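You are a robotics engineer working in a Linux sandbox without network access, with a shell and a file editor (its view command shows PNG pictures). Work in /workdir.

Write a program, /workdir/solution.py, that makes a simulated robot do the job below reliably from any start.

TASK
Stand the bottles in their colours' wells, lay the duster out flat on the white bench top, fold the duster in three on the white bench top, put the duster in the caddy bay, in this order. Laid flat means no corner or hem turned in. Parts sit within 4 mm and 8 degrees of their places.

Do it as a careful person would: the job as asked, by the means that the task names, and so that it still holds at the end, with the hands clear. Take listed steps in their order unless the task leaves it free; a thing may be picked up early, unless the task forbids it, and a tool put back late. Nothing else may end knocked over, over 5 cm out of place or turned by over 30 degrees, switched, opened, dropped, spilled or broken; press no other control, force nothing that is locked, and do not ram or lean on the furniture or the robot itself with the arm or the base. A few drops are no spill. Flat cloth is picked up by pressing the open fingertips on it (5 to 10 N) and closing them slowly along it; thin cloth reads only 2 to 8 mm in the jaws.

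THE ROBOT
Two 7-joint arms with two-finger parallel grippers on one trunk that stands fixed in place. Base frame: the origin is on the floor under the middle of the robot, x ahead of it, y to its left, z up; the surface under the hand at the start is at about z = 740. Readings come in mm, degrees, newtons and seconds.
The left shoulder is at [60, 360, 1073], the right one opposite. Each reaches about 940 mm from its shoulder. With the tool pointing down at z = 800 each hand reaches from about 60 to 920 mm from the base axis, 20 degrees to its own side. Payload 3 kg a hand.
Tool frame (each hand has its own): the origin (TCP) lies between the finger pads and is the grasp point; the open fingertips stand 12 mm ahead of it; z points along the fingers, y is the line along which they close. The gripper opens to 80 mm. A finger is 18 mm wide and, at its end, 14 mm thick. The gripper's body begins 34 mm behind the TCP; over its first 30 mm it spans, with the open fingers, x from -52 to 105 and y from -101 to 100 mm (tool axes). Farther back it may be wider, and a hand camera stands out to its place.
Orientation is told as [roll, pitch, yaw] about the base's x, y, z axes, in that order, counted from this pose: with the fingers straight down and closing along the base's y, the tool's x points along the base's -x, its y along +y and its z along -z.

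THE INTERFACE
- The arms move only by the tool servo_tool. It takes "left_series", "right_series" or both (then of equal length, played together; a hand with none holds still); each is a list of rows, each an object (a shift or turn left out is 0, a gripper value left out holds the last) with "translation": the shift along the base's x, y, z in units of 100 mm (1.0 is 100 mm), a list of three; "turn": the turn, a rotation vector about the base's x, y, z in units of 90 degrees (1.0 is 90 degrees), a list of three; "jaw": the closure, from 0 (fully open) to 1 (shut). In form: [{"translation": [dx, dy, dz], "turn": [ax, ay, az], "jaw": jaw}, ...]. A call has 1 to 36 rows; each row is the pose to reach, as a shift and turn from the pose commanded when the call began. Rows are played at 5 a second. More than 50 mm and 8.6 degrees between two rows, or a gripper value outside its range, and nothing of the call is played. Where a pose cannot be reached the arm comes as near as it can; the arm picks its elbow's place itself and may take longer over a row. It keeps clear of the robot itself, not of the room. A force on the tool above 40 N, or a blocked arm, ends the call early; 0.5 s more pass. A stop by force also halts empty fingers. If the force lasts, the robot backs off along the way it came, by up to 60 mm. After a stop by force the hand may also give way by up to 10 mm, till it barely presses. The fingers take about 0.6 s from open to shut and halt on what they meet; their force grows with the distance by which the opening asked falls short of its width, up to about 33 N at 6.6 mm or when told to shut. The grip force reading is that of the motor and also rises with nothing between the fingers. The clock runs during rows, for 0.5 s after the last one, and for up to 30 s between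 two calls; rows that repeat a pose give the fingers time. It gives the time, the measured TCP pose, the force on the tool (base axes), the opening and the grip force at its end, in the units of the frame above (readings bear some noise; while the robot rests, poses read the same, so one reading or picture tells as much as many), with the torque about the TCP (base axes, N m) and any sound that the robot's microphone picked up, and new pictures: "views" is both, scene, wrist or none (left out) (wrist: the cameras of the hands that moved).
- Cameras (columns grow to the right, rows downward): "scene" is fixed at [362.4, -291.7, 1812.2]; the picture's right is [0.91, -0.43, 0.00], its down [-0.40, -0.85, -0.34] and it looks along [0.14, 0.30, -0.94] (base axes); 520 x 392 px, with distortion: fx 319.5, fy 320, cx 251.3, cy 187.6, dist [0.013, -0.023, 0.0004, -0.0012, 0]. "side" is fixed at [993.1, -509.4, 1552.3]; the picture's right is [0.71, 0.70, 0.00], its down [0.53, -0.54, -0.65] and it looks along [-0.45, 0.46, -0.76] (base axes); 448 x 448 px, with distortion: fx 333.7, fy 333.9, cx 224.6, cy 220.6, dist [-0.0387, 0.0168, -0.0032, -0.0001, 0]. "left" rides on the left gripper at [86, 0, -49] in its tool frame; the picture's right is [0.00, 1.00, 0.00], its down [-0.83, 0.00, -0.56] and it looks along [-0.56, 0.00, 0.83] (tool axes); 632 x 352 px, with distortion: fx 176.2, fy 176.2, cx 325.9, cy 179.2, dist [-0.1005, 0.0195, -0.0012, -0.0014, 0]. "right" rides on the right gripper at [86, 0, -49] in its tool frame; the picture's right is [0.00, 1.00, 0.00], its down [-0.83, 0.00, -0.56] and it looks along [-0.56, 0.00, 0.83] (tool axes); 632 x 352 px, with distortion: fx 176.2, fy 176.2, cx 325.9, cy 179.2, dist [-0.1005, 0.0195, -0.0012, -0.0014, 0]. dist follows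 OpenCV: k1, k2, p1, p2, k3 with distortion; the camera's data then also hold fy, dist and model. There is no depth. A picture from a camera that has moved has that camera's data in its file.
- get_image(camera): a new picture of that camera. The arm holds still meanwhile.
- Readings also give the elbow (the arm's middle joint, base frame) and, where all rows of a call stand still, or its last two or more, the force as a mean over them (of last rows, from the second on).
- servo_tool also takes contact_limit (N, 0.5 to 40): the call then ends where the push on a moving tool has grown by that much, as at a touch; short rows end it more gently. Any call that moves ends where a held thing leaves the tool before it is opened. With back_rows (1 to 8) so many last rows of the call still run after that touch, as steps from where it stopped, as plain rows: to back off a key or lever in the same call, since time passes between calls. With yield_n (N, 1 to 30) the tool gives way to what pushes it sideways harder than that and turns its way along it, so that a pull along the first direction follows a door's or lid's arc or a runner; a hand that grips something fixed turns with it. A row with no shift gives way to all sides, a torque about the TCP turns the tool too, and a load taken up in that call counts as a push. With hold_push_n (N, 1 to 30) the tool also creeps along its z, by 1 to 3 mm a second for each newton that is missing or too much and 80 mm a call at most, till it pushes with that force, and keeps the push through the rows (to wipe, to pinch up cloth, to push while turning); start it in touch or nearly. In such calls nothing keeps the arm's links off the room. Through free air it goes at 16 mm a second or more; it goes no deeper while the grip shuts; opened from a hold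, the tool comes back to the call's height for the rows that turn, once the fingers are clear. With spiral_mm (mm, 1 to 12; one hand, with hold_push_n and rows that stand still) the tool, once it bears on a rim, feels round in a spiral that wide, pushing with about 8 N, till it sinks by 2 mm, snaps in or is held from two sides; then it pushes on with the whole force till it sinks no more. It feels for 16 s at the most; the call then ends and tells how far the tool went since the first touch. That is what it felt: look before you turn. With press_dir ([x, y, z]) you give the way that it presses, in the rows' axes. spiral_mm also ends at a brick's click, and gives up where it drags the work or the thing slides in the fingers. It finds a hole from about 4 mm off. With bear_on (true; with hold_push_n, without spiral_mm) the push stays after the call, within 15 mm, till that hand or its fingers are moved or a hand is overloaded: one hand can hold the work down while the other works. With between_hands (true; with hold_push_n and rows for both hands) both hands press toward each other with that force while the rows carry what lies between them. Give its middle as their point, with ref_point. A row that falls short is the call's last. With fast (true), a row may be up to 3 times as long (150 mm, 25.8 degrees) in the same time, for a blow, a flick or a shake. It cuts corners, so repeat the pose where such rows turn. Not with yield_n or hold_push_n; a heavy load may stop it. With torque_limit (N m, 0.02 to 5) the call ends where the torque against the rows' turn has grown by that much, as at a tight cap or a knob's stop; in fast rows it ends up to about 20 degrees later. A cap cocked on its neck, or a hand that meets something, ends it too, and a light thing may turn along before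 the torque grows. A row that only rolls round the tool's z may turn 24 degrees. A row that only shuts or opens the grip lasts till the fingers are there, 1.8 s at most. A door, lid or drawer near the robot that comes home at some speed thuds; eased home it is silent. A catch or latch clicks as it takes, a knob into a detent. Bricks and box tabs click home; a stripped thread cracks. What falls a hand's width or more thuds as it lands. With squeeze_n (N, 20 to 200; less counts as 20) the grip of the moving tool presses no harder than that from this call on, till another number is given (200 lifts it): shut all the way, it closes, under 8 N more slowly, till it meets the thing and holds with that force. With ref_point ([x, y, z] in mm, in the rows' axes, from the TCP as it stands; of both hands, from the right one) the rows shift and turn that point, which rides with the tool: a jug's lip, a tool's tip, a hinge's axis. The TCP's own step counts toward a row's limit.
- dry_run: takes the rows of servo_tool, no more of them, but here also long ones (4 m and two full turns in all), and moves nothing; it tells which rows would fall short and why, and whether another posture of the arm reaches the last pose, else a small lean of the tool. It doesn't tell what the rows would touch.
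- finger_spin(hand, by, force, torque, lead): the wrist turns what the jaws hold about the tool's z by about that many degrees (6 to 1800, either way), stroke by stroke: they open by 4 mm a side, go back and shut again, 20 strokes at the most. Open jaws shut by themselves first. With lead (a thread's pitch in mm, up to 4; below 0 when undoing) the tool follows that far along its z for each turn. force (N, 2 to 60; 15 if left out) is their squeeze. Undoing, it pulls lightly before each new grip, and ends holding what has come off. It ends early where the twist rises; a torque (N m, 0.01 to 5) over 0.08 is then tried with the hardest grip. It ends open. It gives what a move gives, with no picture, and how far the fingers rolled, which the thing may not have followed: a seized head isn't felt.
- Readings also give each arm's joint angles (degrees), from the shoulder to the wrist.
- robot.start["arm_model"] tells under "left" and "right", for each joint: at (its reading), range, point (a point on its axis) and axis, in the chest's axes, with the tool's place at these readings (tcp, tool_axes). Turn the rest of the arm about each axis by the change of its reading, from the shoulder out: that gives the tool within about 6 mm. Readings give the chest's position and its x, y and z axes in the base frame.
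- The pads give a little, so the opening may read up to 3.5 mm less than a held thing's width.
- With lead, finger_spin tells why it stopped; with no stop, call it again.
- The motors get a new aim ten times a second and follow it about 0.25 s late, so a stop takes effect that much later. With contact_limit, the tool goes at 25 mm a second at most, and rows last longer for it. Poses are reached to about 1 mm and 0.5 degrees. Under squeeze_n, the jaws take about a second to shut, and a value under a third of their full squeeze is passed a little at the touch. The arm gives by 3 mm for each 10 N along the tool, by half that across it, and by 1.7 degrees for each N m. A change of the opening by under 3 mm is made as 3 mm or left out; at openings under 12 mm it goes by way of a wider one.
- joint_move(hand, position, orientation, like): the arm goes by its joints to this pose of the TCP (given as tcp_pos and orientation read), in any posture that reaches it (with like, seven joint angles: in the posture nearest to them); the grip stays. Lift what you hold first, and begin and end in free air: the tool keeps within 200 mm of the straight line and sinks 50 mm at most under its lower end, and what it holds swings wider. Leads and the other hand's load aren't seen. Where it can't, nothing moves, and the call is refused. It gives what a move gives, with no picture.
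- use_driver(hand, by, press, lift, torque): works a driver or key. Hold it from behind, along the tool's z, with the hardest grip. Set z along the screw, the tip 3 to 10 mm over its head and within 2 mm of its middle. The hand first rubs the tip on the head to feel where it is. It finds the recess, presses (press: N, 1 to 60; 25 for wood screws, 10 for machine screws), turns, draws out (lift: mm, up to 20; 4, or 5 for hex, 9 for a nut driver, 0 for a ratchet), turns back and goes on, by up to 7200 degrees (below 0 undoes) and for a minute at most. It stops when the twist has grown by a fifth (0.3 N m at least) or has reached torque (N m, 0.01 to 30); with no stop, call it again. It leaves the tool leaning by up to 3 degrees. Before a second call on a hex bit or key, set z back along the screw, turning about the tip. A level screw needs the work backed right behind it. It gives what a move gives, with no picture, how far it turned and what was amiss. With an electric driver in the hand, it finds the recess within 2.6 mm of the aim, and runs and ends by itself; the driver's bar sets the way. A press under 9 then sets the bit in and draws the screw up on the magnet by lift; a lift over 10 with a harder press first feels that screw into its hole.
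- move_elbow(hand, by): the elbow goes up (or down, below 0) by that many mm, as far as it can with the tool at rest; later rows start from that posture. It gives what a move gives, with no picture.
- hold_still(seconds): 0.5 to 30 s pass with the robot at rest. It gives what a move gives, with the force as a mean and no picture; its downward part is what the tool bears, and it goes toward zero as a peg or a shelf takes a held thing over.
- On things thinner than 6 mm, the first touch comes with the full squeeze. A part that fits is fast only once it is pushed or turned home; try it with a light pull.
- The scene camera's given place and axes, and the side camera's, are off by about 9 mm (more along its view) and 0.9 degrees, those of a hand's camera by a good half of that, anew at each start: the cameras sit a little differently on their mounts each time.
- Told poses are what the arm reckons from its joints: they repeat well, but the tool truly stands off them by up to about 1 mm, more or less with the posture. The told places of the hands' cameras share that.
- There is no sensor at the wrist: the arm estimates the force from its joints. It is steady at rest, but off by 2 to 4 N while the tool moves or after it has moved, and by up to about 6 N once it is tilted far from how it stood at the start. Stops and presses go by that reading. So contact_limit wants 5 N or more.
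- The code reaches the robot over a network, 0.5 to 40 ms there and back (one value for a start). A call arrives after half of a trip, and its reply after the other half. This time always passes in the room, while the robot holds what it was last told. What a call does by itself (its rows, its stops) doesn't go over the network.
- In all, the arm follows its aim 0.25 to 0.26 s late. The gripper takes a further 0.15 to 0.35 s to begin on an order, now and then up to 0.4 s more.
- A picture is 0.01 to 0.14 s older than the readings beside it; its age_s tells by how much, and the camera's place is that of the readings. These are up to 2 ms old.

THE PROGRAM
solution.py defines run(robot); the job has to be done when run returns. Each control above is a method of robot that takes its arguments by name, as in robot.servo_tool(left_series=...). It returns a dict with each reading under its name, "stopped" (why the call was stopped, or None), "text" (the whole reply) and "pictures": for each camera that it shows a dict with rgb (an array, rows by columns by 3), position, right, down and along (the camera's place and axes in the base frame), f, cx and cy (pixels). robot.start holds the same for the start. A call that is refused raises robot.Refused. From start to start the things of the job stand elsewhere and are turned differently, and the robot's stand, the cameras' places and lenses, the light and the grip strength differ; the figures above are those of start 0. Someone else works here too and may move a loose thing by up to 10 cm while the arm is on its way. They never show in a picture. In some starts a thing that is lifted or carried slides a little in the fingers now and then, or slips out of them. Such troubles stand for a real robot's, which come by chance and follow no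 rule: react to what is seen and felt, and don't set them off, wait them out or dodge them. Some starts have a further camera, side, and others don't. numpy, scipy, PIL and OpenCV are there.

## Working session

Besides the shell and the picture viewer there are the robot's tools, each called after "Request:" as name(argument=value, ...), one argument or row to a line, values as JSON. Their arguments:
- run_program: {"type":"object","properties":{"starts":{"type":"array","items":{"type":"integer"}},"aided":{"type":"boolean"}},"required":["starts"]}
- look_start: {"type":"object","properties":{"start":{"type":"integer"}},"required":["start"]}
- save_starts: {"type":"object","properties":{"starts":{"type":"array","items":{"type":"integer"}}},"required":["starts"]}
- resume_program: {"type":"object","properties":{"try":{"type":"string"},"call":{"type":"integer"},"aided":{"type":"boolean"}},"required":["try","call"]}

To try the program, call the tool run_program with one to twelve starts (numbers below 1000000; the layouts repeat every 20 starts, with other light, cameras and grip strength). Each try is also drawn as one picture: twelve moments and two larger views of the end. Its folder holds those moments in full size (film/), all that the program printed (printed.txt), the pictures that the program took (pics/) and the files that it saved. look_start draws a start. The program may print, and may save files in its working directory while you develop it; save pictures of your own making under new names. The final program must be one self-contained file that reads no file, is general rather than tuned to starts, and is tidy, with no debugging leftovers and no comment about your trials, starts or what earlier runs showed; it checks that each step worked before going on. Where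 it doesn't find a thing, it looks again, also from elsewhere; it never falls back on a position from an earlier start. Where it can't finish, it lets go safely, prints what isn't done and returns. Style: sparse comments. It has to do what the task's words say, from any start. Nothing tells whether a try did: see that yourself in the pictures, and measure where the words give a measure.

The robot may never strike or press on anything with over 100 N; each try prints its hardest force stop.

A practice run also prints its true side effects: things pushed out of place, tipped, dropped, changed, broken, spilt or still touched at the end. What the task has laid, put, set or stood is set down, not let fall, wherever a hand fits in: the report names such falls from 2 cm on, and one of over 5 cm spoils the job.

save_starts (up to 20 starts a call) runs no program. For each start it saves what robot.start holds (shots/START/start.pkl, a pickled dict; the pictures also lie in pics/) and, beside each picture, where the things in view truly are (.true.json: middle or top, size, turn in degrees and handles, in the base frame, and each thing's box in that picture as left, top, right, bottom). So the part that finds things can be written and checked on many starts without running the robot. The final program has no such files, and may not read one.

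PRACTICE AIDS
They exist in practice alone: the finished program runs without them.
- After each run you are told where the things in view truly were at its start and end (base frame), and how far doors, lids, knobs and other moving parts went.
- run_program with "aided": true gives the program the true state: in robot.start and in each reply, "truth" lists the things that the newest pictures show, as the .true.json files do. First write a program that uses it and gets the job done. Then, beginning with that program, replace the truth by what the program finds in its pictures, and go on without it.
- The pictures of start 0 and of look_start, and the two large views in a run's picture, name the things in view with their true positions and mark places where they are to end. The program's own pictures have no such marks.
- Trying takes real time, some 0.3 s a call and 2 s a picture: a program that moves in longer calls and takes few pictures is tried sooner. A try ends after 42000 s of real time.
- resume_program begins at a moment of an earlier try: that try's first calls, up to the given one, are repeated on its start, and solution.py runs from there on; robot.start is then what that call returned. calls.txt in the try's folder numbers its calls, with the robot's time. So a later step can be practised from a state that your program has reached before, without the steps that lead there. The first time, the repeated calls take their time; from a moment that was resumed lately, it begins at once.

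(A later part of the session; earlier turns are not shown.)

```bash
cd /workdir && cat src/d_bench.py
```

```text
class Bench:
    """What has been seen of the bench and the things on it, and the ways between them."""

    SURVEY = (((400, 400, 15), (420, -400, 15)), ((470, 170, 20), (470, -130, 20)),
              ((560, 150, -5), (560, -150, -5)), ((640, 330, 25), (620, -330, 25)))

    def __init__(self, arms):
        self.arms = arms
        self.mounts = {hand: np.zeros(6) for hand in HANDS}
        self.edge = self.caddy = self.leaflet = self.cloth = None
        self.bottles = {}

    def view(self, hand):
        picture = self.arms.now.get('pictures', {}).get(hand)
        if picture is None:
            picture = self.arms.robot.get_image(camera=hand)['pictures'][hand]
        return View(picture, self.arms.pose(hand), self.arms.width(hand), self.mounts[hand])

    def look(self, ways, **options):
        self.arms.move(ways, rest=2, views='wrist', **options)
        return [self.view(hand) for hand in ways]

    def sweep(self, shift=0):
        arms = self.arms
        arms.move({hand: arms.raised(hand, TRAVEL_Z) for hand in HANDS})
        return [view for stations in self.SURVEY for view in self.look(
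            {hand: pose((x + shift, y), TRAVEL_Z, 0, pitch) for hand, (x, y, pitch) in zip(HANDS, stations)}, opening=80)]

    def explore(self):
        """Calibrates the hand cameras on their finger pads and on the wells, and finds everything."""
        for shift in (0, 60, -50):
            views, pads = self.sweep(shift), {}
            for k, hand in enumerate(HANDS):
                pads[hand] = find_pads(views[k::2])
                if pads[hand] is not None:
                    self.mounts[hand] = least_squares(lambda m: mount_error(views[k], pads[hand], m), np.zeros(6)).x
                views[k::2] = [View(view.picture, view.hand_pose, 80, self.mounts[hand]) for view in views[k::2]]
            wells, self.edge = find_wells(views[1::2]), find_edge(views)
            if not any(found is None for found in (wells, self.edge, *pads.values())):
                break
        else:
            raise Failed('the caddy or the edge of the bench was not found')
        row = np.mean(list(wells.values()), 0)
        close = [self.look({'right': pose(row + offset, HOVER_Z, yaw, pitch)})[0]
                 for offset, yaw, pitch in (((0, 40), 75, 10), ((0, -40), -75, 10), ((50, 0), 0, 25))]
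        self.mounts['right'], wells = fit_mount(close, pads['right'], self.mounts['right'], wells)
        self.caddy = Caddy(wells, views[1::2])
        self.take_stock(views)

    def take_stock(self, views):
        self.leaflet = find_leaflet(views, self.edge, self.caddy)
        for colour in HUES:
            in_well = self.in_well(views, colour)
            self.bottles[colour] = in_well if in_well.quality > 0.47 else find_bottle(views, colour)
        self.cloth = cloth_mask(views, WORKSPACE, self.caddy, BENCH + 10)
        if self.bottles['red']:
            self.cloth &= self.bottles['red'].distance(WORKSPACE.xy) > 8

    def in_well(self, views, colour):
        standing = Bottle(colour, at_height(self.caddy.well(colour), CADDY_FLOOR + CAP_HEIGHT))
        return standing.fitted(views, (3, 3, 0, 0, 0))

    def survey(self, shift=0):
        views = self.sweep(shift)
        self.caddy.follow(views[1::2])
        self.take_stock(views)

    def obstacles(self, lift=0, without=None):
        """For each cell, how far it is from whatever stands higher than lift."""
        grid = WORKSPACE
        blocked = self.cloth.astype(np.uint8) * (lift < 60)
        blocked[-1] = 1
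        if self.leaflet is not None:
            beside = unit(self.leaflet[3] - self.leaflet[0]) * np.array([[-25], [-130], [130], [25]])
            cv2.fillConvexPoly(blocked, ((self.leaflet + beside - grid.low) / grid.cell)[:, ::-1].astype(np.int32), 1)
        distances = [grid.cell * (ndimage.distance_transform_edt(blocked == 0) - ndimage.distance_transform_edt(blocked))]
        if lift < 60:
            distances.append(self.caddy.distance(grid.xy))
        distances += [bottle.distance(grid.xy) for bottle in self.bottles.values()
                      if bottle and bottle.colour != without and bottle.cap[2] + 30 > BENCH + lift]
        return np.min(distances, 0)

    def clearance(self, lift=0, without=None):
        return np.minimum(self.obstacles(lift, without), WORKSPACE.xy[..., 0] - self.edge)

    def floor(self, xy):
        return CADDY_FLOOR if self.caddy.distance(xy) == 0 else BENCH

    def free_spot(self, near, room, hands, without=None, reach=740):
        grid = WORKSPACE
        cost = np.linalg.norm(grid.xy - near, axis=-1) + 20 * np.maximum(room - self.clearance(0, without), 0)
        for hand in hands:
            radius = np.linalg.norm(grid.xy - SHOULDER[hand], axis=-1)
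            cost[(radius < 320) | (radius > reach)] = np.inf
        return grid.xy.reshape(-1, 2)[cost.argmin()]

    def route(self, hand, start, goal, clearance):
        """Waypoints of a short way on which a carried bottle touches nothing, or None."""
        grid = WORKSPACE
        nodes = grid.xy[::10, ::10].reshape(-1, 2)
        radius = np.linalg.norm(nodes - SHOULDER[hand], axis=1)
        nodes = np.vstack([start, goal, nodes[(radius > 300) & (radius < 770) & (grid.read(clearance, nodes) > 32)]])
        lengths = np.linalg.norm(nodes[:, None] - nodes, axis=-1)
        first, second = np.nonzero(lengths < 260)
        room = grid.read(clearance, np.linspace(nodes[first], nodes[second], 30))
        costs = np.zeros_like(lengths)
        costs[first, second] = 15 + lengths[first, second] * (1 + (np.maximum(55 - room, 0) / 8) ** 3).mean(0)
        came_from = dijkstra(costs, indices=1, return_predecessors=True)[1]
        chain = [0]
        while came_from[chain[-1]] >= 0:
            chain.append(came_from[chain[-1]])
        way = nodes[chain]
        trace = np.linspace(way[:-1], way[1:], 60)
        needed = np.minimum(31, grid.read(clearance, start) - 5 + 0.2 * np.linalg.norm(trace - start, axis=-1))
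        return way if len(way) > 1 and (grid.read(clearance, trace) >= needed).all() else None
```

```bash
cd /workdir && cat src/e_bottles.py
```

```text
class BottleWork:
    """Takes the bottles by their caps and stands them in their wells."""

    def __init__(self, arms, bench):
        self.arms, self.bench = arms, bench

    def seated(self, colour):
        bottle = self.bench.bottles[colour]
        return bool(bottle and bottle.upright() and bottle.at(0)[2] < CADDY_FLOOR + 12
                    and np.linalg.norm(bottle.at(40)[:2] - self.bench.caddy.well(colour)) < 14)

    def run(self):
        bench, tries = self.bench, dict.fromkeys(HUES, 0)
        while waiting := [colour for colour in HUES if not self.seated(colour) and tries[colour] < 15]:
            seen = [bench.bottles[colour] for colour in waiting if bench.bottles[colour]]
            if len(seen) < len(waiting):
                lost = next(colour for colour in waiting if not bench.bottles[colour])
                tries[lost] += 5
                bench.survey(60 if tries[lost] % 2 else -50)
                continue
            bottle = min(seen, key=lambda b: (b.upright(), np.linalg.norm(b.cap[:2] - SHOULDER['right'])))
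            tries[bottle.colour] += 1
            try:
                self.advance(bottle)
                if not all(map(self.seated, HUES)):
                    continue
            except Retry:
                self.let_go()
            bench.survey()
        if waiting := [colour for colour in HUES if not self.seated(colour)]:
            raise Failed('not in its well: ' + ', '.join(waiting))

    def advance(self, bottle):
        """Brings a bottle one step on: onto its foot, within the right hand's reach, or into its well."""
        arms, bench, colour = self.arms, self.bench, bottle.colour
        if not bottle.upright():
            return self.stand_up(bottle)
        well, yaw = bench.caddy.well(colour), self.free_yaw(bottle)
        if np.linalg.norm(bottle.cap[:2] - SHOULDER['right']) < 765:
            arms.park('left')
            for pitch in (0, 8, 16, -12, 24):
                over_well = [pose(well, z, 0, pitch) for z in (HOVER_Z + 20, CADDY_FLOOR + CAP_HEIGHT)]
                if arms.reaches({'right': self.approach('right', bottle.cap, yaw, pitch) + over_well}):
                    if self.pick('right', bottle, yaw, pitch):
                        self.insert(colour)
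                    return None
        return self.relay(bottle, bench.free_spot(bottle.cap[:2], 75, HANDS, colour, reach=700))

    def relay(self, bottle, spot):
        yaw = self.free_yaw(bottle)
        for hand in nearest_hands(bottle.cap):
            self.arms.park(OTHER[hand])
            for pitch in (0, -12, 12, -24, 24, -36):
                ends = [pose(xy, bottle.cap[2], yaw, pitch) for xy in (bottle.cap, spot)]
                if self.arms.reaches({hand: self.approach(hand, bottle.cap, yaw, pitch) + ends}):
                    if self.pick(hand, bottle, yaw, pitch):
                        self.set_down(hand, self.carry(hand, bottle.colour, spot, yaw))
                    return
        raise Retry

    def free_yaw(self, bottle):
        def room(yaw):
            fingers = bottle.cap[:2] + np.outer((-45, 45), toward(yaw + 90))
            return min([20] + [other.distance(fingers).min() for other in self.bench.bottles.values()
                               if other and other is not bottle])
        return max((0, 30, -30, 60, -60), key=room)

    def approach(self, hand, xy, yaw, pitch):
        """Waypoints to a place over the bottles; long ways lead past the leaflet on the robot's side."""
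        here, goal = self.arms.pose(hand), pose(xy, HOVER_Z, yaw, pitch)
        way = [self.arms.raised(hand, max(here[2], HOVER_Z))]
        if abs(goal[1] - here[1]) > 250:
            x = min(goal[0], self.bench.edge + 380)
            way.append(pose((x, goal[1] - 30 * np.sign(goal[1] - here[1])), HOVER_Z + 15, yaw, pitch))
        return way + [goal]

    def pick(self, hand, bottle, yaw, pitch):
        """Grips the cap; tells whether it did, or found that the bottle stands elsewhere by now."""
        arms, bench, colour = self.arms, self.bench, bottle.colour
        views = bench.look({hand: self.approach(hand, bottle.cap, yaw, pitch)}, opening=64)
        self.track(views)
        xy = bench.bottles[colour].cap[:2]
        seen = Bottle(colour, at_height(xy, bench.floor(xy) + CAP_HEIGHT)).fitted(views, STANDING)
        if seen.quality < 0.5:
            raise Retry
        bench.bottles[colour] = seen
        if np.linalg.norm(seen.cap[:2] - bottle.cap[:2]) > 12:
            return False
        grip = pose(seen.cap, seen.cap[2], yaw, pitch)
        arms.move({hand: grip + 43 * UP})
        if not arms.move({hand: grip}, step=5, contact_limit=8, rest=1, views='wrist'):
            raise Retry
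        seen = seen.fitted([bench.view(hand)], STANDING)
        if seen.quality < 0.5 or np.linalg.norm(seen.cap - grip[:3]) > 12:
            raise Retry
        if np.linalg.norm(seen.cap - arms.pose(hand)[:3]) > 1.5:
            arms.move({hand: pose(seen.cap, seen.cap[2], yaw, pitch)}, step=5)
        self.grip(hand, 27)
        return True

    def track(self, views):
        """Looks for the standing bottles that aren't in these views where they were."""
        for colour, bottle in self.bench.bottles.items():
            if bottle and bottle.upright() and not self.seated(colour):
                if bottle.fitted(views, STANDING, (1,)).quality < 0.5:
                    found = find_bottle(views, colour, Grid(bottle.cap[:2] - 150, bottle.cap[:2] + 150, 3.0))
                    if found and found.quality > 0.7:
                        self.bench.bottles[colour] = found

    def grip(self, hand, width):
        self.arms.stay([hand], opening=0, squeeze_n=200)
        if abs(self.arms.width(hand) - width) > 7:
            raise Retry

    def shift(self, hand, way, **options):
        if not self.arms.move({hand: way}, **options) or self.arms.width(hand) < 18:
            raise Retry

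    def carry(self, hand, colour, goal, yaw):
        """Carries the held bottle as low as the things in its way allow; gives it as it then hangs."""
        here = self.arms.pose(hand)
        for lift in (16, 72, 180):
            way = self.bench.route(hand, here[:2], goal, self.bench.clearance(lift, colour))
            if way is not None and (lift > 60 or self.bench.caddy.distance(here[:2]) > 0):
                break
        else:
            way = [here, goal]
        z = BENCH + CAP_HEIGHT + lift
        poses = [pose(here, z, *here[3:])] + [pose(xy, z, yaw, here[4]) for xy in way[1:]]
        self.shift(hand, poses, step=[20] + [32] * (len(way) - 1), rest=1, views='wrist')
        return self.in_hand(hand, colour)

    def in_hand(self, hand, colour):
        views, expected = [self.bench.view(hand)], Bottle(colour, self.arms.pose(hand)[:3])
        held = expected.fitted(views, (4, 4, 10, 10, 10), (5, 3, 2, 1))
        if held.quality < 0.5:
            raise Retry
        return held if held.lean() > 2 else expected.fitted(views, (3, 3, 8, 0, 0))

    def has_slid(self, hand, held):
        return held.lean() > 3 or (np.abs(held.cap - self.arms.pose(hand)[:3]) > (4, 4, 7)).any()

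    def standing_pose(self, hand, held, foot):
        """The hand's pose in which the bottle that it holds stands upright on that foot."""
        here = self.arms.pose(hand)
        righting = Rotation.align_vectors([(0, 0, 1)], [held.axis])[0]
        yaw, pitch, roll = (righting * Rotation.from_euler('ZYX', here[3:], degrees=True)).as_euler('ZYX', degrees=True)
        return np.r_[foot + righting.apply(here[:3] - held.at(0)), wrist_yaw(hand, yaw), pitch, roll]

    def set_down(self, hand, held):
        foot = at_height(held.cap, BENCH)
        goal = self.standing_pose(hand, held, foot)
        self.shift(hand, goal + 7 * UP, step=20)
        self.arms.move({hand: goal - 10 * UP}, step=1.5, contact_limit=5)
        self.release(hand)
        self.bench.bottles[held.colour] = Bottle(held.colour, foot + (0, 0, CAP_HEIGHT))

    def release(self, hand):
        arms = self.arms
        arms.stay([hand], opening=min(max(arms.width(hand) + 22, 54), 80))
        here = arms.pose(hand)
        back = here - np.r_[45 * tool_axes(here)[:, 2], 0, 0, 0]
        arms.move({hand: [back, pose(back, max(back[2], HOVER_Z + 10), *here[3:])]}, step=25, rest=1)

    def let_go(self):
        """Lowers whatever is held till it bears, and takes the hands off it."""
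        arms = self.arms
        for hand in HANDS:
            if 8 < arms.width(hand) < 52:
                arms.move({hand: arms.raised(hand, BENCH + 22)}, step=2.5, contact_limit=5)
            if arms.pose(hand)[2] < TRAVEL_Z - 20:
                self.release(hand)

    def insert(self, colour):
        arms, bench, caddy, hand = self.arms, self.bench, self.bench.caddy, 'right'
        beside = bench.free_spot(caddy.place((caddy.wells[colour][0], CADDY_HALF[1] + 55)), 50, [hand], colour)
        if caddy.distance(arms.pose(hand)) > caddy.distance(beside) + 20:
            held = self.carry(hand, colour, beside, 0)
            if self.has_slid(hand, held):
                return self.set_down(hand, held)
        for _ in range(3):
            held = self.carry(hand, colour, caddy.place(caddy.wells[colour] + (0, 85)), 0)
            views = [bench.view(hand)]
            well = fit_well(views, colour, caddy.well(colour))
            if well is None:
                caddy.follow(views)
                continue
            caddy.middle = caddy.middle + well - caddy.well(colour)
            goal, depth = self.standing_pose(hand, held, at_height(well, CADDY_FLOOR)), CADDY_TOP - CADDY_FLOOR
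            over = goal + (depth + 14) * UP
            self.shift(hand, [pose(held.cap, *over[2:]), over, over - 7 * UP], step=30)
            arms.move({hand: [goal + rise * UP for rise in (depth + 3, depth - 8, 10, -9)]},
                      step=(4, 2, 5, 1.6), contact_limit=7)
            if arms.width(hand) < 18:
                raise Retry
            if arms.pose(hand)[2] < goal[2] + 9:
                self.release(hand)
                bench.bottles[colour] = bench.in_well([bench.view(hand)], colour)
                if bench.bottles[colour].quality < 0.35:
                    raise Retry
                return None
            self.shift(hand, over, step=15)
        self.set_down(hand, self.carry(hand, colour, beside, 0))
        raise Retry

    def stand_up(self, bottle):
        """Swings a fallen bottle up by its cap; where there is no room for that, it is laid elsewhere first."""
        arms, bench = self.arms, self.bench
        hand = nearest_hands(bottle.at(70))[0]
        arms.park(OTHER[hand])
        views = [bench.look({hand: self.approach(hand, bottle.at(70)[:2] + (0, side), 0, 10)}, opening=76)[0]
                 for side in (-50, 50)]
        bottle = bench.bottles[bottle.colour] = bottle.fitted(views, LYING)
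        if bottle.quality < 0.4:
            raise Retry
        if bottle.upright():
            return
        if not self.can_swing(hand, bottle):
            self.make_room(hand, bottle)
            return
        over, near, grip, *arc = self.swing(hand, bottle)
        bottle = bottle.fitted(bench.look({hand: [over, near]}, opening=64), (20, 20, 0, 20, 0))
        over, near, grip, *arc = self.swing(hand, bottle)
        if bottle.quality < 0.5 or not arms.move({hand: [near, grip]}, step=5, contact_limit=10):
            raise Retry
        self.grip(hand, 27)
        self.shift(hand, arc, step=20, rest=1, views='wrist')
        self.set_down(hand, self.in_hand(hand, bottle.colour))

    @staticmethod
    def swing(hand, bottle):
        yaw, along = wrist_yaw(hand, heading(bottle.axis)), unit(bottle.axis[:2])
        length = CAP_HEIGHT + 4
        way = [pose(bottle.at(length), z, yaw, 35) for z in (HOVER_Z, BENCH + 80, BENCH + BOTTLE_RADIUS + 1)]
        for angle in range(0, 91, 15):
            cos, sin = toward(angle)
            way.append(pose(bottle.at(0)[:2] + along * length * cos,
                            BENCH + 12 + length * sin + BOTTLE_RADIUS * cos, yaw, 35 - angle))
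        return way

    def swing_room(self, colour, feet, along):
        """The room that is left round bottle and hand in a swing from each of these feet."""
        rooms = [feet[..., 0] + min(150 * along[0], 0) - self.bench.edge - 40]
        for lift, needs in ((0, {0: 40, 80: 70, 170: 95}), (70, {-90: 80, 0: 105, 100: 105, 260: 50})):
            free = self.bench.obstacles(lift, colour)
            rooms += [WORKSPACE.read(free, feet + height * along) - need for height, need in needs.items()]
        return np.min(rooms, 0)

    def can_swing(self, hand, bottle):
        return (max(bottle.at(0)[2], bottle.cap[2]) < BENCH + 33
                and self.swing_room(bottle.colour, bottle.at(0)[:2], unit(bottle.axis[:2])) > 0
                and self.arms.reaches({hand: self.swing(hand, bottle)}))

    def open_places(self, hand, bottle):
        """Places where the bottle could be swung up, the best first."""
        feet, places = WORKSPACE.xy.reshape(-1, 2), []
        for along in toward(np.arange(-120, 121, 30)).T:
            radius = np.linalg.norm(feet + 70 * along - SHOULDER[hand], axis=1)
            cost = (np.abs(radius - 500) + 0.3 * np.linalg.norm(feet - bottle.at(0)[:2], axis=1)
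                    + 30 * np.maximum(25 - self.swing_room(bottle.colour, feet, along), 0))
            cap = at_height(feet[cost.argmin()] + CAP_HEIGHT * along, BENCH + BOTTLE_RADIUS)
            places.append((cost.min(), Bottle(bottle.colour, cap, (*along, 0))))
        return (place for _, place in sorted(places, key=lambda entry: entry[0]) if self.can_swing(hand, place))

    def make_room(self, hand, bottle):
        """Lays a fallen bottle in the open, or else takes a bottle that hinders this out of the way."""
        bench, middle = self.bench, bottle.at(70)[:2]
        standing = [other for other in bench.bottles.values() if other and other.upright()]
        crowding = [other for other in standing if other.distance(middle) < 108]
        if not crowding and any(self.lay_at(hand, bottle, place) for place in self.open_places(hand, bottle)):
            return
        other = next(iter(crowding + [other for other in standing if not self.seated(other.colour)]), None)
        if other is None:
            raise Retry
        if self.seated(other.colour) or bench.caddy.distance(middle) < 30:
            self.relay(other, bench.free_spot((bench.edge + 340, 150), 70, HANDS, other.colour))
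        else:
            self.advance(other)

    def lay_at(self, hand, bottle, place):
        """Takes a fallen bottle by its middle to another place; tells whether the arm could reach both."""
        arms, middle = self.arms, bottle.at(70)
        free, rise = self.bench.obstacles(70, bottle.colour), np.degrees(np.arcsin(bottle.axis[2]))
        for sign in sorted((1, -1), key=lambda sign: -WORKSPACE.read(free, bottle.at(70 - 110 * sign)[:2])):
            grip = pose(middle, middle[2] + 4, wrist_yaw(hand, heading(sign * bottle.axis)), -sign * rise / 2)
            goal = pose(place.at(70), place.cap[2] + 4, wrist_yaw(hand, heading(sign * place.axis)), sign * rise / 2)
            over, beyond = (pose(end, HOVER_Z + 10, *end[3:]) for end in (grip, goal))
            if arms.reaches({hand: [over, grip, over, beyond, goal]}):
                arms.move({hand: over}, opening=76)
                arms.move({hand: grip}, step=5, contact_limit=10)
                if arms.pose(hand)[2] > grip[2] + 8:
                    raise Retry
                self.grip(hand, 2 * BOTTLE_RADIUS)
                self.shift(hand, [over, beyond, goal + 30 * UP], step=30)
                arms.move({hand: goal - 8 * UP}, step=2, contact_limit=6)
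                self.release(hand)
                self.bench.bottles[bottle.colour] = place
                return True
        return False
```

```bash
cd /workdir && cat src/b_vision.py
```

```text
CIRCLE = toward(np.arange(0, 360, 10)).T


def ramp(value, low, high):
    return np.clip((value - low) / (high - low), 0, 1)


def blur(image, sigma):
    return cv2.GaussianBlur(np.asarray(image, np.float32), (0, 0), sigma)


def known_mean(layers, least=1):
    """Mean over the layers that aren't NaN; NaN where there are too few."""
    count = np.isfinite(layers).sum(0)
    return np.where(count >= least, np.nansum(layers, 0) / np.maximum(count, 1), np.nan)


class Grid:
    """Square cells over a part of the bench; rows run along x and columns along y."""

    def __init__(self, low, high, cell):
        self.low, self.cell = np.array(low, float), cell
        self.xy = np.stack(np.meshgrid(*(np.arange(a, b, cell) for a, b in zip(low, high)), indexing='ij'), -1)

    def read(self, layer, xy):
        index = np.clip(np.round((xy - self.low) / self.cell).astype(int), 0, np.array(layer.shape) - 1)
        return layer[index[..., 0], index[..., 1]]

    def around(self, layer, offsets):
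        """At each cell, the mean of the layer at these offsets from it."""
        cells = np.round(np.asarray(offsets) / self.cell).astype(int)
        reach = np.abs(cells).max()
        kernel = np.zeros((2 * reach + 1,) * 2, np.float32)
        np.add.at(kernel, tuple((cells + reach).T), 1 / len(cells))
        seen = cv2.filter2D(np.isfinite(layer).astype(np.float32), -1, kernel)
        total = cv2.filter2D(np.nan_to_num(layer).astype(np.float32), -1, kernel)
        return np.where(seen > 0.6, total / np.maximum(seen, 0.6), np.nan)

    def peaks(self, score, count):
        score = np.nan_to_num(score, nan=-9)
        tops = np.argwhere((score == ndimage.maximum_filter(score, int(50 / self.cell))) & (score > 0))
        return sorted(((score[i, j], self.xy[i, j]) for i, j in tops), key=lambda top: -top[0])[:count]


WORKSPACE = Grid((140, -780), (1100, 720), 4.0)


class View:
    """A hand camera's picture, balanced on the white bench, with layers that are NaN behind the fingers."""

    def __init__(self, picture, hand_pose, opening, mount):
        self.picture, self.hand_pose = picture, hand_pose
        self.remount(mount)
        rgb = picture['rgb'].astype(np.float32)
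        grey = cv2.blur(rgb, (5, 5))[:230:4, ::4].reshape(-1, 3)
        grey = grey[np.argsort(grey.min(1))][int(0.8 * len(grey)):int(0.97 * len(grey))]
        self.hue, self.saturation, self.value = cv2.split(
            cv2.cvtColor(blur(rgb / np.median(grey, 0), 0.6), cv2.COLOR_RGB2HSV))
        self.hidden = np.zeros(rgb.shape[:2], np.float32)
        self.hidden[300:] = np.nan
        for side in (-1, 1):
            finger = [(x, side * (opening / 2 + y), z) for x in (-11, 11)
                      for y, z in ((-1, 14), (15, 14), (-1, -13), (12, -34), (38, -34))]
            cv2.fillConvexPoly(self.hidden, cv2.convexHull(self.project(self.on_tool(finger)).astype(np.int32)), np.nan)

    def remount(self, mount):
        """Corrects the told camera pose by a shift and a turn in its own axes."""
        told = np.array([self.picture[axis] for axis in ('right', 'down', 'along')], float)
        self.position = self.picture['position'] + mount[:3] @ told
        self.axes = Rotation.from_rotvec(mount[3:], degrees=True).as_matrix().T @ told

    def on_tool(self, points):
        return self.hand_pose[:3] + np.asarray(points) @ tool_axes(self.hand_pose).T

    def project(self, points):
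        p = self.picture
        local = (np.asarray(points, float) - self.position) @ self.axes.T
        x, y = (np.clip(local[..., k] / np.maximum(local[..., 2], 1), -3, 3) for k in (0, 1))
        k1, k2, p1, p2, k3 = p['dist']
        r = x * x + y * y
        scale = 1 + r * (k1 + r * (k2 + r * k3))
        return np.stack([p['f'] * (x * scale + 2 * p1 * x * y + p2 * (r + 2 * x * x)) + p['cx'],
                         p['fy'] * (y * scale + p1 * (r + 2 * y * y) + 2 * p2 * x * y) + p['cy']], -1)

    def sample(self, layer, points):
        uv = self.project(points).astype(np.float32)
        return cv2.remap(layer, uv[..., 0], uv[..., 1], cv2.INTER_LINEAR, borderValue=np.nan)

    def near_hue(self, name):
        return ramp(np.abs((self.hue - HUES[name] + 180) % 360 - 180), 24, 16) + self.hidden

    def colour(self, name):
        return self.near_hue(name) * ramp(self.saturation / SATURATIONS[name], 0.12, 0.88) * ramp(self.value, 0.1, 0.2)

    def chroma(self, name):
        return self.near_hue(name) * self.saturation * self.value

    def white(self):
        return ramp(self.value * (1 - self.saturation), 0.35, 0.6) + self.hidden


def find_pads(views):
    """Pixels of the two open finger pads: the blobs that are dark in all of a camera's pictures."""
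    corner = np.array([170, 200])
    patch = np.max([view.value for view in views], 0)[corner[1]:320, corner[0]:480]
    low, high = np.percentile(patch, (3, 50))
    for level in (0.25, 0.2, 0.15, 0.1):
        dark = ndimage.binary_opening(patch < low + level * (high - low), np.ones((5, 5)))
        _, _, stats, middles = cv2.connectedComponentsWithStats(dark.astype(np.uint8))
        pair = 1 + np.argsort(-stats[1:, 4])[:2]
        if len(pair) == 2 and 500 < stats[pair[1], 4] and stats[pair[0], 4] < 1.15 * stats[pair[1], 4]:
            return middles[pair[np.argsort(middles[pair, 0])]] + corner
    return None


def mount_error(view, pads, mount):
    view.remount(mount)
    return np.r_[(view.project(view.on_tool(PADS)) - pads).ravel() / 0.4, mount / (4, 4, 7, 0.35, 0.35, 0.35)]


def rim_points(centre, radius=WELL_RADIUS):
    return at_height(centre + CIRCLE * radius, CADDY_TOP)


def rim_edges(view, colour, centre, span):
    """Where the colour falls off outward round a well: which rim points show it, their pixels and normals."""
    radii = WELL_RADIUS + np.arange(-span, span, 0.25)
    points = np.stack([rim_points(centre, radius) for radius in radii], 1)
    fall = -ndimage.gaussian_filter1d(view.sample(view.chroma(colour), points), 2, axis=1, order=1)
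    steepest = np.nan_to_num(fall).argmax(1)
    good = (fall.max(1) > 0.004) & (steepest > 1) & (steepest < len(radii) - 2)
    ring = view.project(rim_points(centre))
    normal = across((np.roll(ring, 1, 0) - np.roll(ring, -1, 0)).T).T
    normal /= np.linalg.norm(normal, axis=1, keepdims=True) + 1e-9
    return good, view.project(points[np.arange(len(points)), steepest]), normal


def rim_error(view, centre, edges):
    good, pixels, normal = edges
    return ((view.project(rim_points(centre)) - pixels) * normal).sum(1)[good]


def fit_well(views, colour, centre):
    def error(xy):
        return np.concatenate([rim_error(view, xy, found) for view, found in zip(views, edges)])

    for span in (7, 4, 3):
        edges = [rim_edges(view, colour, centre, span) for view in views]
        if len(error(centre)) < 14:
            return None
        centre = least_squares(error, centre, loss='cauchy', f_scale=0.5).x
    return centre if (np.abs(error(centre)) < 0.8).sum() >= 14 else None


def fit_mount(views, pads, mount, wells):
    """Refines a camera's mount and the wells together, from views of them at several turns of the wrist."""
    def error(x):
        errors = [3 * mount_error(view, pads, x[:6]) / np.sqrt(len(views)) for view in views]
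        return np.concatenate(errors + [rim_error(view, x[6 + 2 * k:8 + 2 * k], found) for view, k, found in edges])

    state, edges = np.concatenate([mount, *wells.values()]), []
    for span in (8, 4, 3):
        error(state)
        edges = [(view, k, rim_edges(view, colour, state[6 + 2 * k:8 + 2 * k], span))
                 for view in views for k, colour in enumerate(wells)]
        state = least_squares(error, state, loss='soft_l1', f_scale=0.7).x
    return state[:6], dict(zip(wells, state[6:].reshape(-1, 2)))


def paint(view, solids, box):
    """Draws convex solids (points, shade), the last one in front, into a box of the view's pixels."""
    low, high = box
    canvas = np.zeros(4 * (high - low)[::-1], np.uint8)
    for points, shade in solids:
        fine = (view.project(points) - low + 0.5) * 4 - 0.5
        cv2.fillConvexPoly(canvas, cv2.convexHull(np.round(fine * 8).astype(np.int32)), 255 * shade, cv2.LINE_8, 3)
    return cv2.resize(canvas, None, fx=0.25, fy=0.25, interpolation=cv2.INTER_AREA) / np.float32(255)


def match(views, layers, shape, leeway, blurs=(3, 2, 1)):
    """Fits shape(view, change) to a layer of each view; gives the change and how well each view agrees."""
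    def patches(margin):
        for view, layer in zip(views, layers):
            pixels = view.project(np.concatenate([points for points, _ in shape(view, change)]))
            low = np.maximum(pixels.min(0) - margin, 0).astype(int)
            high = np.minimum(pixels.max(0) + margin, layer.shape[::-1]).astype(int)
            if (high - low).min() > margin + 4:
                yield view, (low, high), layer[low[1]:high[1], low[0]:high[0]]

    def error(x):
        misfit = [blur(np.nan_to_num(blur(paint(view, shape(view, x), box), 0.8) - seen), sigma).ravel()
                  for view, box, seen in parts]
        return np.concatenate(misfit + [x[free] / leeway[free]])

    leeway = np.array(leeway, float)
    free, change = leeway > 0, np.zeros(len(leeway))
    for sigma in blurs:
        parts = list(patches(8 + 3 * sigma))
        for _ in range(4):
            slopes = np.array([error(change + d) - error(change - d) for d in np.eye(len(free))[free] * sigma / 2])
            step = np.linalg.lstsq(slopes.T, error(change), rcond=None)[0]
            change[free] -= sigma * np.clip(step, -4, 4)
            if np.abs(step).max() < 0.15:
                break
    agreement = []
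    for view, box, seen in patches(8):
        drawn = paint(view, shape(view, change), box)
        inside, fringe = seen[drawn > 0.9], seen[(drawn < 0.05) & (blur(drawn, 2.5) > 0.03)]
        if np.isfinite(inside).sum() > max(0.4 * len(inside), 20) and np.isfinite(fringe).any():
            agreement.append(np.nanmean(inside) - np.nanmean(fringe))
    return change, agreement


class Bottle:
    """A bottle's colour, the middle of its cap and its axis from foot to cap."""

    def __init__(self, colour, cap, axis=(0, 0, 1), quality=0.0):
        self.colour, self.cap, self.axis, self.quality = colour, np.array(cap, float), unit(axis), quality

    def at(self, height):
        return self.cap + (height - CAP_HEIGHT) * self.axis

    def lean(self):
        return np.degrees(np.arccos(self.axis[2]))

    def upright(self):
        return self.lean() < 25

    def distance(self, xy):
        return np.min([np.linalg.norm(xy - self.at(h)[:2], axis=-1) for h in range(10, 150, 22)], 0) - BOTTLE_RADIUS

    def sideways(self):
        first = unit(np.cross(self.axis, (1, 0, 0) if self.axis[2] > 0.7 else (0, 0, 1)))
        return np.array([first, np.cross(first, self.axis)])

    def changed(self, change):
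        return Bottle(self.colour, self.cap + change[:3], self.axis + change[3:] @ self.sideways() / CAP_HEIGHT)

    def solids(self, view):
        ring = CIRCLE @ self.sideways()
        eye = (view.position - self.at(0)) @ self.axis
        return [(np.vstack([self.at(low) + r0 * ring, self.at(high) + r1 * ring]), coloured)
                for low, r0, high, r1, coloured in sorted(BOTTLE, key=lambda s: -abs((s[0] + s[2]) / 2 - eye))]

    def fitted(self, views, leeway, blurs=(3, 2, 1)):
        """The bottle as the views show it; leeway is for the cap's x, y, z and the foot's swing, in mm."""
        change, agreement = match(views, [view.colour(self.colour) for view in views],
                                  lambda view, x: self.changed(x).solids(view), leeway, blurs)
        bottle = self.changed(change)
        bottle.quality = sum(sorted(agreement)[-3:]) / min(len(views), 3)
        return bottle


def standing_guesses(views, colour, grid):
    scores = []
    for view in views:
        near = view.position[:2] - grid.xy
        near /= np.linalg.norm(near, axis=-1, keepdims=True) + 1e-9
        side = near[..., ::-1] * (-1, 1)

        def probe(layer, *spots):
            return np.mean([view.sample(layer, at_height(grid.xy + a * near + b * side, BENCH + z))
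                            for a, b, z in spots], 0)

        own = view.colour(colour)
        shoulder = probe(own, (20, 0, 107), (6, 18, 108), (6, -18, 108))
        cap, beside = probe(view.white(), (0, 0, 143)), probe(own, (0, 34, 104), (0, -34, 104))
        scores.append(shoulder * (0.3 + 0.7 * cap) * (1 - 0.7 * beside))
    return [Bottle(colour, at_height(xy, BENCH + CAP_HEIGHT))
            for _, xy in grid.peaks(known_mean(scores, min(2, len(views))) - 0.2, 3)]


def lying_guesses(views, colour, grid):
    found = []
    for z in (BENCH + 26, BENCH + 52, CADDY_TOP + 24):
        layer = known_mean([view.sample(view.colour(colour), at_height(grid.xy, z)) for view in views], 2)
        for azimuth in range(0, 360, 15):
            frame = np.array([toward(azimuth), toward(azimuth + 90)])
            bands = [(s - CAP_HEIGHT, t) for s in (10, 24, 38, 102, 106, 110) for t in (-12, 0, 12)]
            blank = [(s - CAP_HEIGHT, t) for s in (-14, 58, 72, 86, 136) for t in (-8, 8)]
            blank += [(s - CAP_HEIGHT, t) for s in (22, 102) for t in (-40, 40)]
            score = grid.around(layer, bands @ frame) - grid.around(layer, blank @ frame)
            found += [(top, Bottle(colour, at_height(xy, z), (*frame[0], 0))) for top, xy in grid.peaks(score, 1)]
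    return [bottle for _, bottle in sorted(found, key=lambda guess: -guess[0])[:4]]


def find_bottle(views, colour, grid=WORKSPACE):
    fits = [guess.fitted(views, STANDING, (2, 1)) for guess in standing_guesses(views, colour, grid)]
    if len(views) > 1 and not any(fit.quality > 0.68 for fit in fits):
        fits += [guess.fitted(views, LYING) for guess in lying_guesses(views, colour, grid)]
    return max((fit for fit in fits if fit.quality > 0.45), key=lambda fit: fit.quality, default=None)


def rim_score(views, colour, grid):
    layers = [view.sample(view.chroma(colour), at_height(grid.xy, CADDY_TOP)) for view in views]
    rings = [sum(weight * grid.around(layer, radius * CIRCLE) for radius, weight in ((14, -0.3), (28, 1), (38, -0.7)))
             for layer in layers]
    return np.nan_to_num(known_mean(rings, min(2, len(views))))


def find_wells(views):
    """The four coloured rims that stand in a row, or None."""
    candidates = [[xy for _, xy in WORKSPACE.peaks(rim_score(views, colour, WORKSPACE), 4)] for colour in HUES]
    for row in itertools.product(*candidates):
        gaps = sorted(np.linalg.norm(a - b) for a, b in itertools.combinations(row, 2))
        if np.abs(gaps - WELL_PITCH * np.array([1, 1, 1, 2, 2, 3])).max() < 12:
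            return dict(zip(HUES, row))
    return None


class Caddy:
    """The caddy's middle, its axes (along the wells, toward the bay) and each well's place in them."""

    def __init__(self, wells, views):
        row = np.array(list(wells.values()))
        along = np.linalg.svd(row - row.mean(0))[2][0]
        along *= np.sign(along[0])

        def darkness(side):
            points = at_height([row + side * (CADDY_HALF[1] - WELL_ROW - 6)], CADDY_TOP - 15)
            return -np.nanmean([view.sample(view.value + view.hidden, points) for view in views])

        self.axes = np.array([along, max((across(along), -across(along)), key=darkness)])
        self.middle = row.mean(0) - WELL_ROW * self.axes[1]
        self.wells = {colour: self.local(xy) for colour, xy in wells.items()}

    def local(self, xy):
        return (np.asarray(xy)[..., :2] - self.middle) @ self.axes.T

    def place(self, local):
        return self.middle + np.asarray(local) @ self.axes

    def well(self, colour):
        return self.place(self.wells[colour])

    def distance(self, xy):
        return np.linalg.norm(np.maximum(np.abs(self.local(xy)) - CADDY_HALF, 0), axis=-1)

    def follow(self, views):
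        """Finds the caddy anew by the rims of its wells; tells whether it did."""
        grid = Grid(self.middle - 330, self.middle + 330, 3.0)
        scores = {colour: rim_score(views, colour, grid) for colour in HUES}

        def best_place(turn):
            axes = self.axes @ (toward(turn), toward(turn + 90))
            total = sum(grid.read(scores[colour], grid.xy + self.wells[colour] @ axes) for colour in HUES)
            return total.max(), grid.xy.reshape(-1, 2)[total.argmax()], axes

        _, middle, axes = max((best_place(turn) for turn in range(-30, 31, 2)), key=lambda place: place[0])
        rims = [(local, fit_well(views, colour, middle + local @ axes)) for colour, local in self.wells.items()]
        rims = [rim for rim in rims if rim[1] is not None]
        if len(rims) < 2:
            return False
        local, seen = np.array(rims).swapaxes(0, 1)
        along = unit(np.polyfit(local[:, 0], seen, 1)[0])
        self.axes = np.array([along, across(along) * np.sign(across(along) @ axes[1])])
        self.middle = (seen - local @ self.axes).mean(0)
        return True


def find_edge(views):
    """The x of the bench's front edge."""
    grid = WORKSPACE
    bright = known_mean([view.sample(view.white() * np.minimum(view.value, 1), at_height(grid.xy, BENCH))
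                         for view in views])
    rise = np.median(np.nan_to_num(bright[4:] - bright[:-4])[:, np.abs(grid.xy[0, :, 1]) < 450], axis=1)
    return grid.xy[ndimage.gaussian_filter1d(rise, 1).argmax() + 2, 0, 0] if rise.max() > 0.1 else None


def find_leaflet(views, edge, caddy):
    """Corners of the footprint of the leaning leaflet, on whose plane all views show the same print, or None."""
    width, depth, slope = 420.0, 193.0, 0.53
    rise, side = np.meshgrid(np.arange(15, 200, 6.0), np.arange(-600, 600, 6.0), indexing='ij')
    layers = [blur(view.value, 1) - blur(view.value, 5) + view.hidden for view in views]

    def shared_print(x, turn):
        xy = (x, 0) + side[..., None] * toward(turn + 90) + rise[..., None] * slope * toward(turn)
        seen = np.array([view.sample(layer, np.dstack([xy, BENCH + rise])) for view, layer in zip(views, layers)])
        seen = np.clip(np.nan_to_num(seen), -0.1, 0.1) * (caddy.distance(xy) > 25)
        window = ndimage.uniform_filter1d((seen.sum(0) ** 2 - 1.3 * (seen ** 2).sum(0)).sum(0), int(width / 6) - 10)
        window = ndimage.gaussian_filter1d(window, 6)
        return window.max(), x, turn, side[0, window.argmax()]

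    _, x, turn, _ = max(shared_print(x, turn) for x in edge + np.arange(280, 700, 12) for turn in range(-24, 25, 6))
    score, x, turn, offset = max(shared_print(x + dx, turn + dt) for dx in range(-12, 13, 4) for dt in range(-4, 5, 2))
    if score < 0.5:
        return None
    corners = [(0, -width / 2), (depth, -width / 2), (depth, width / 2), (0, width / 2)] + np.array([0, offset])
    return (x, 0) + corners @ np.array([toward(turn), toward(turn + 90)])
```

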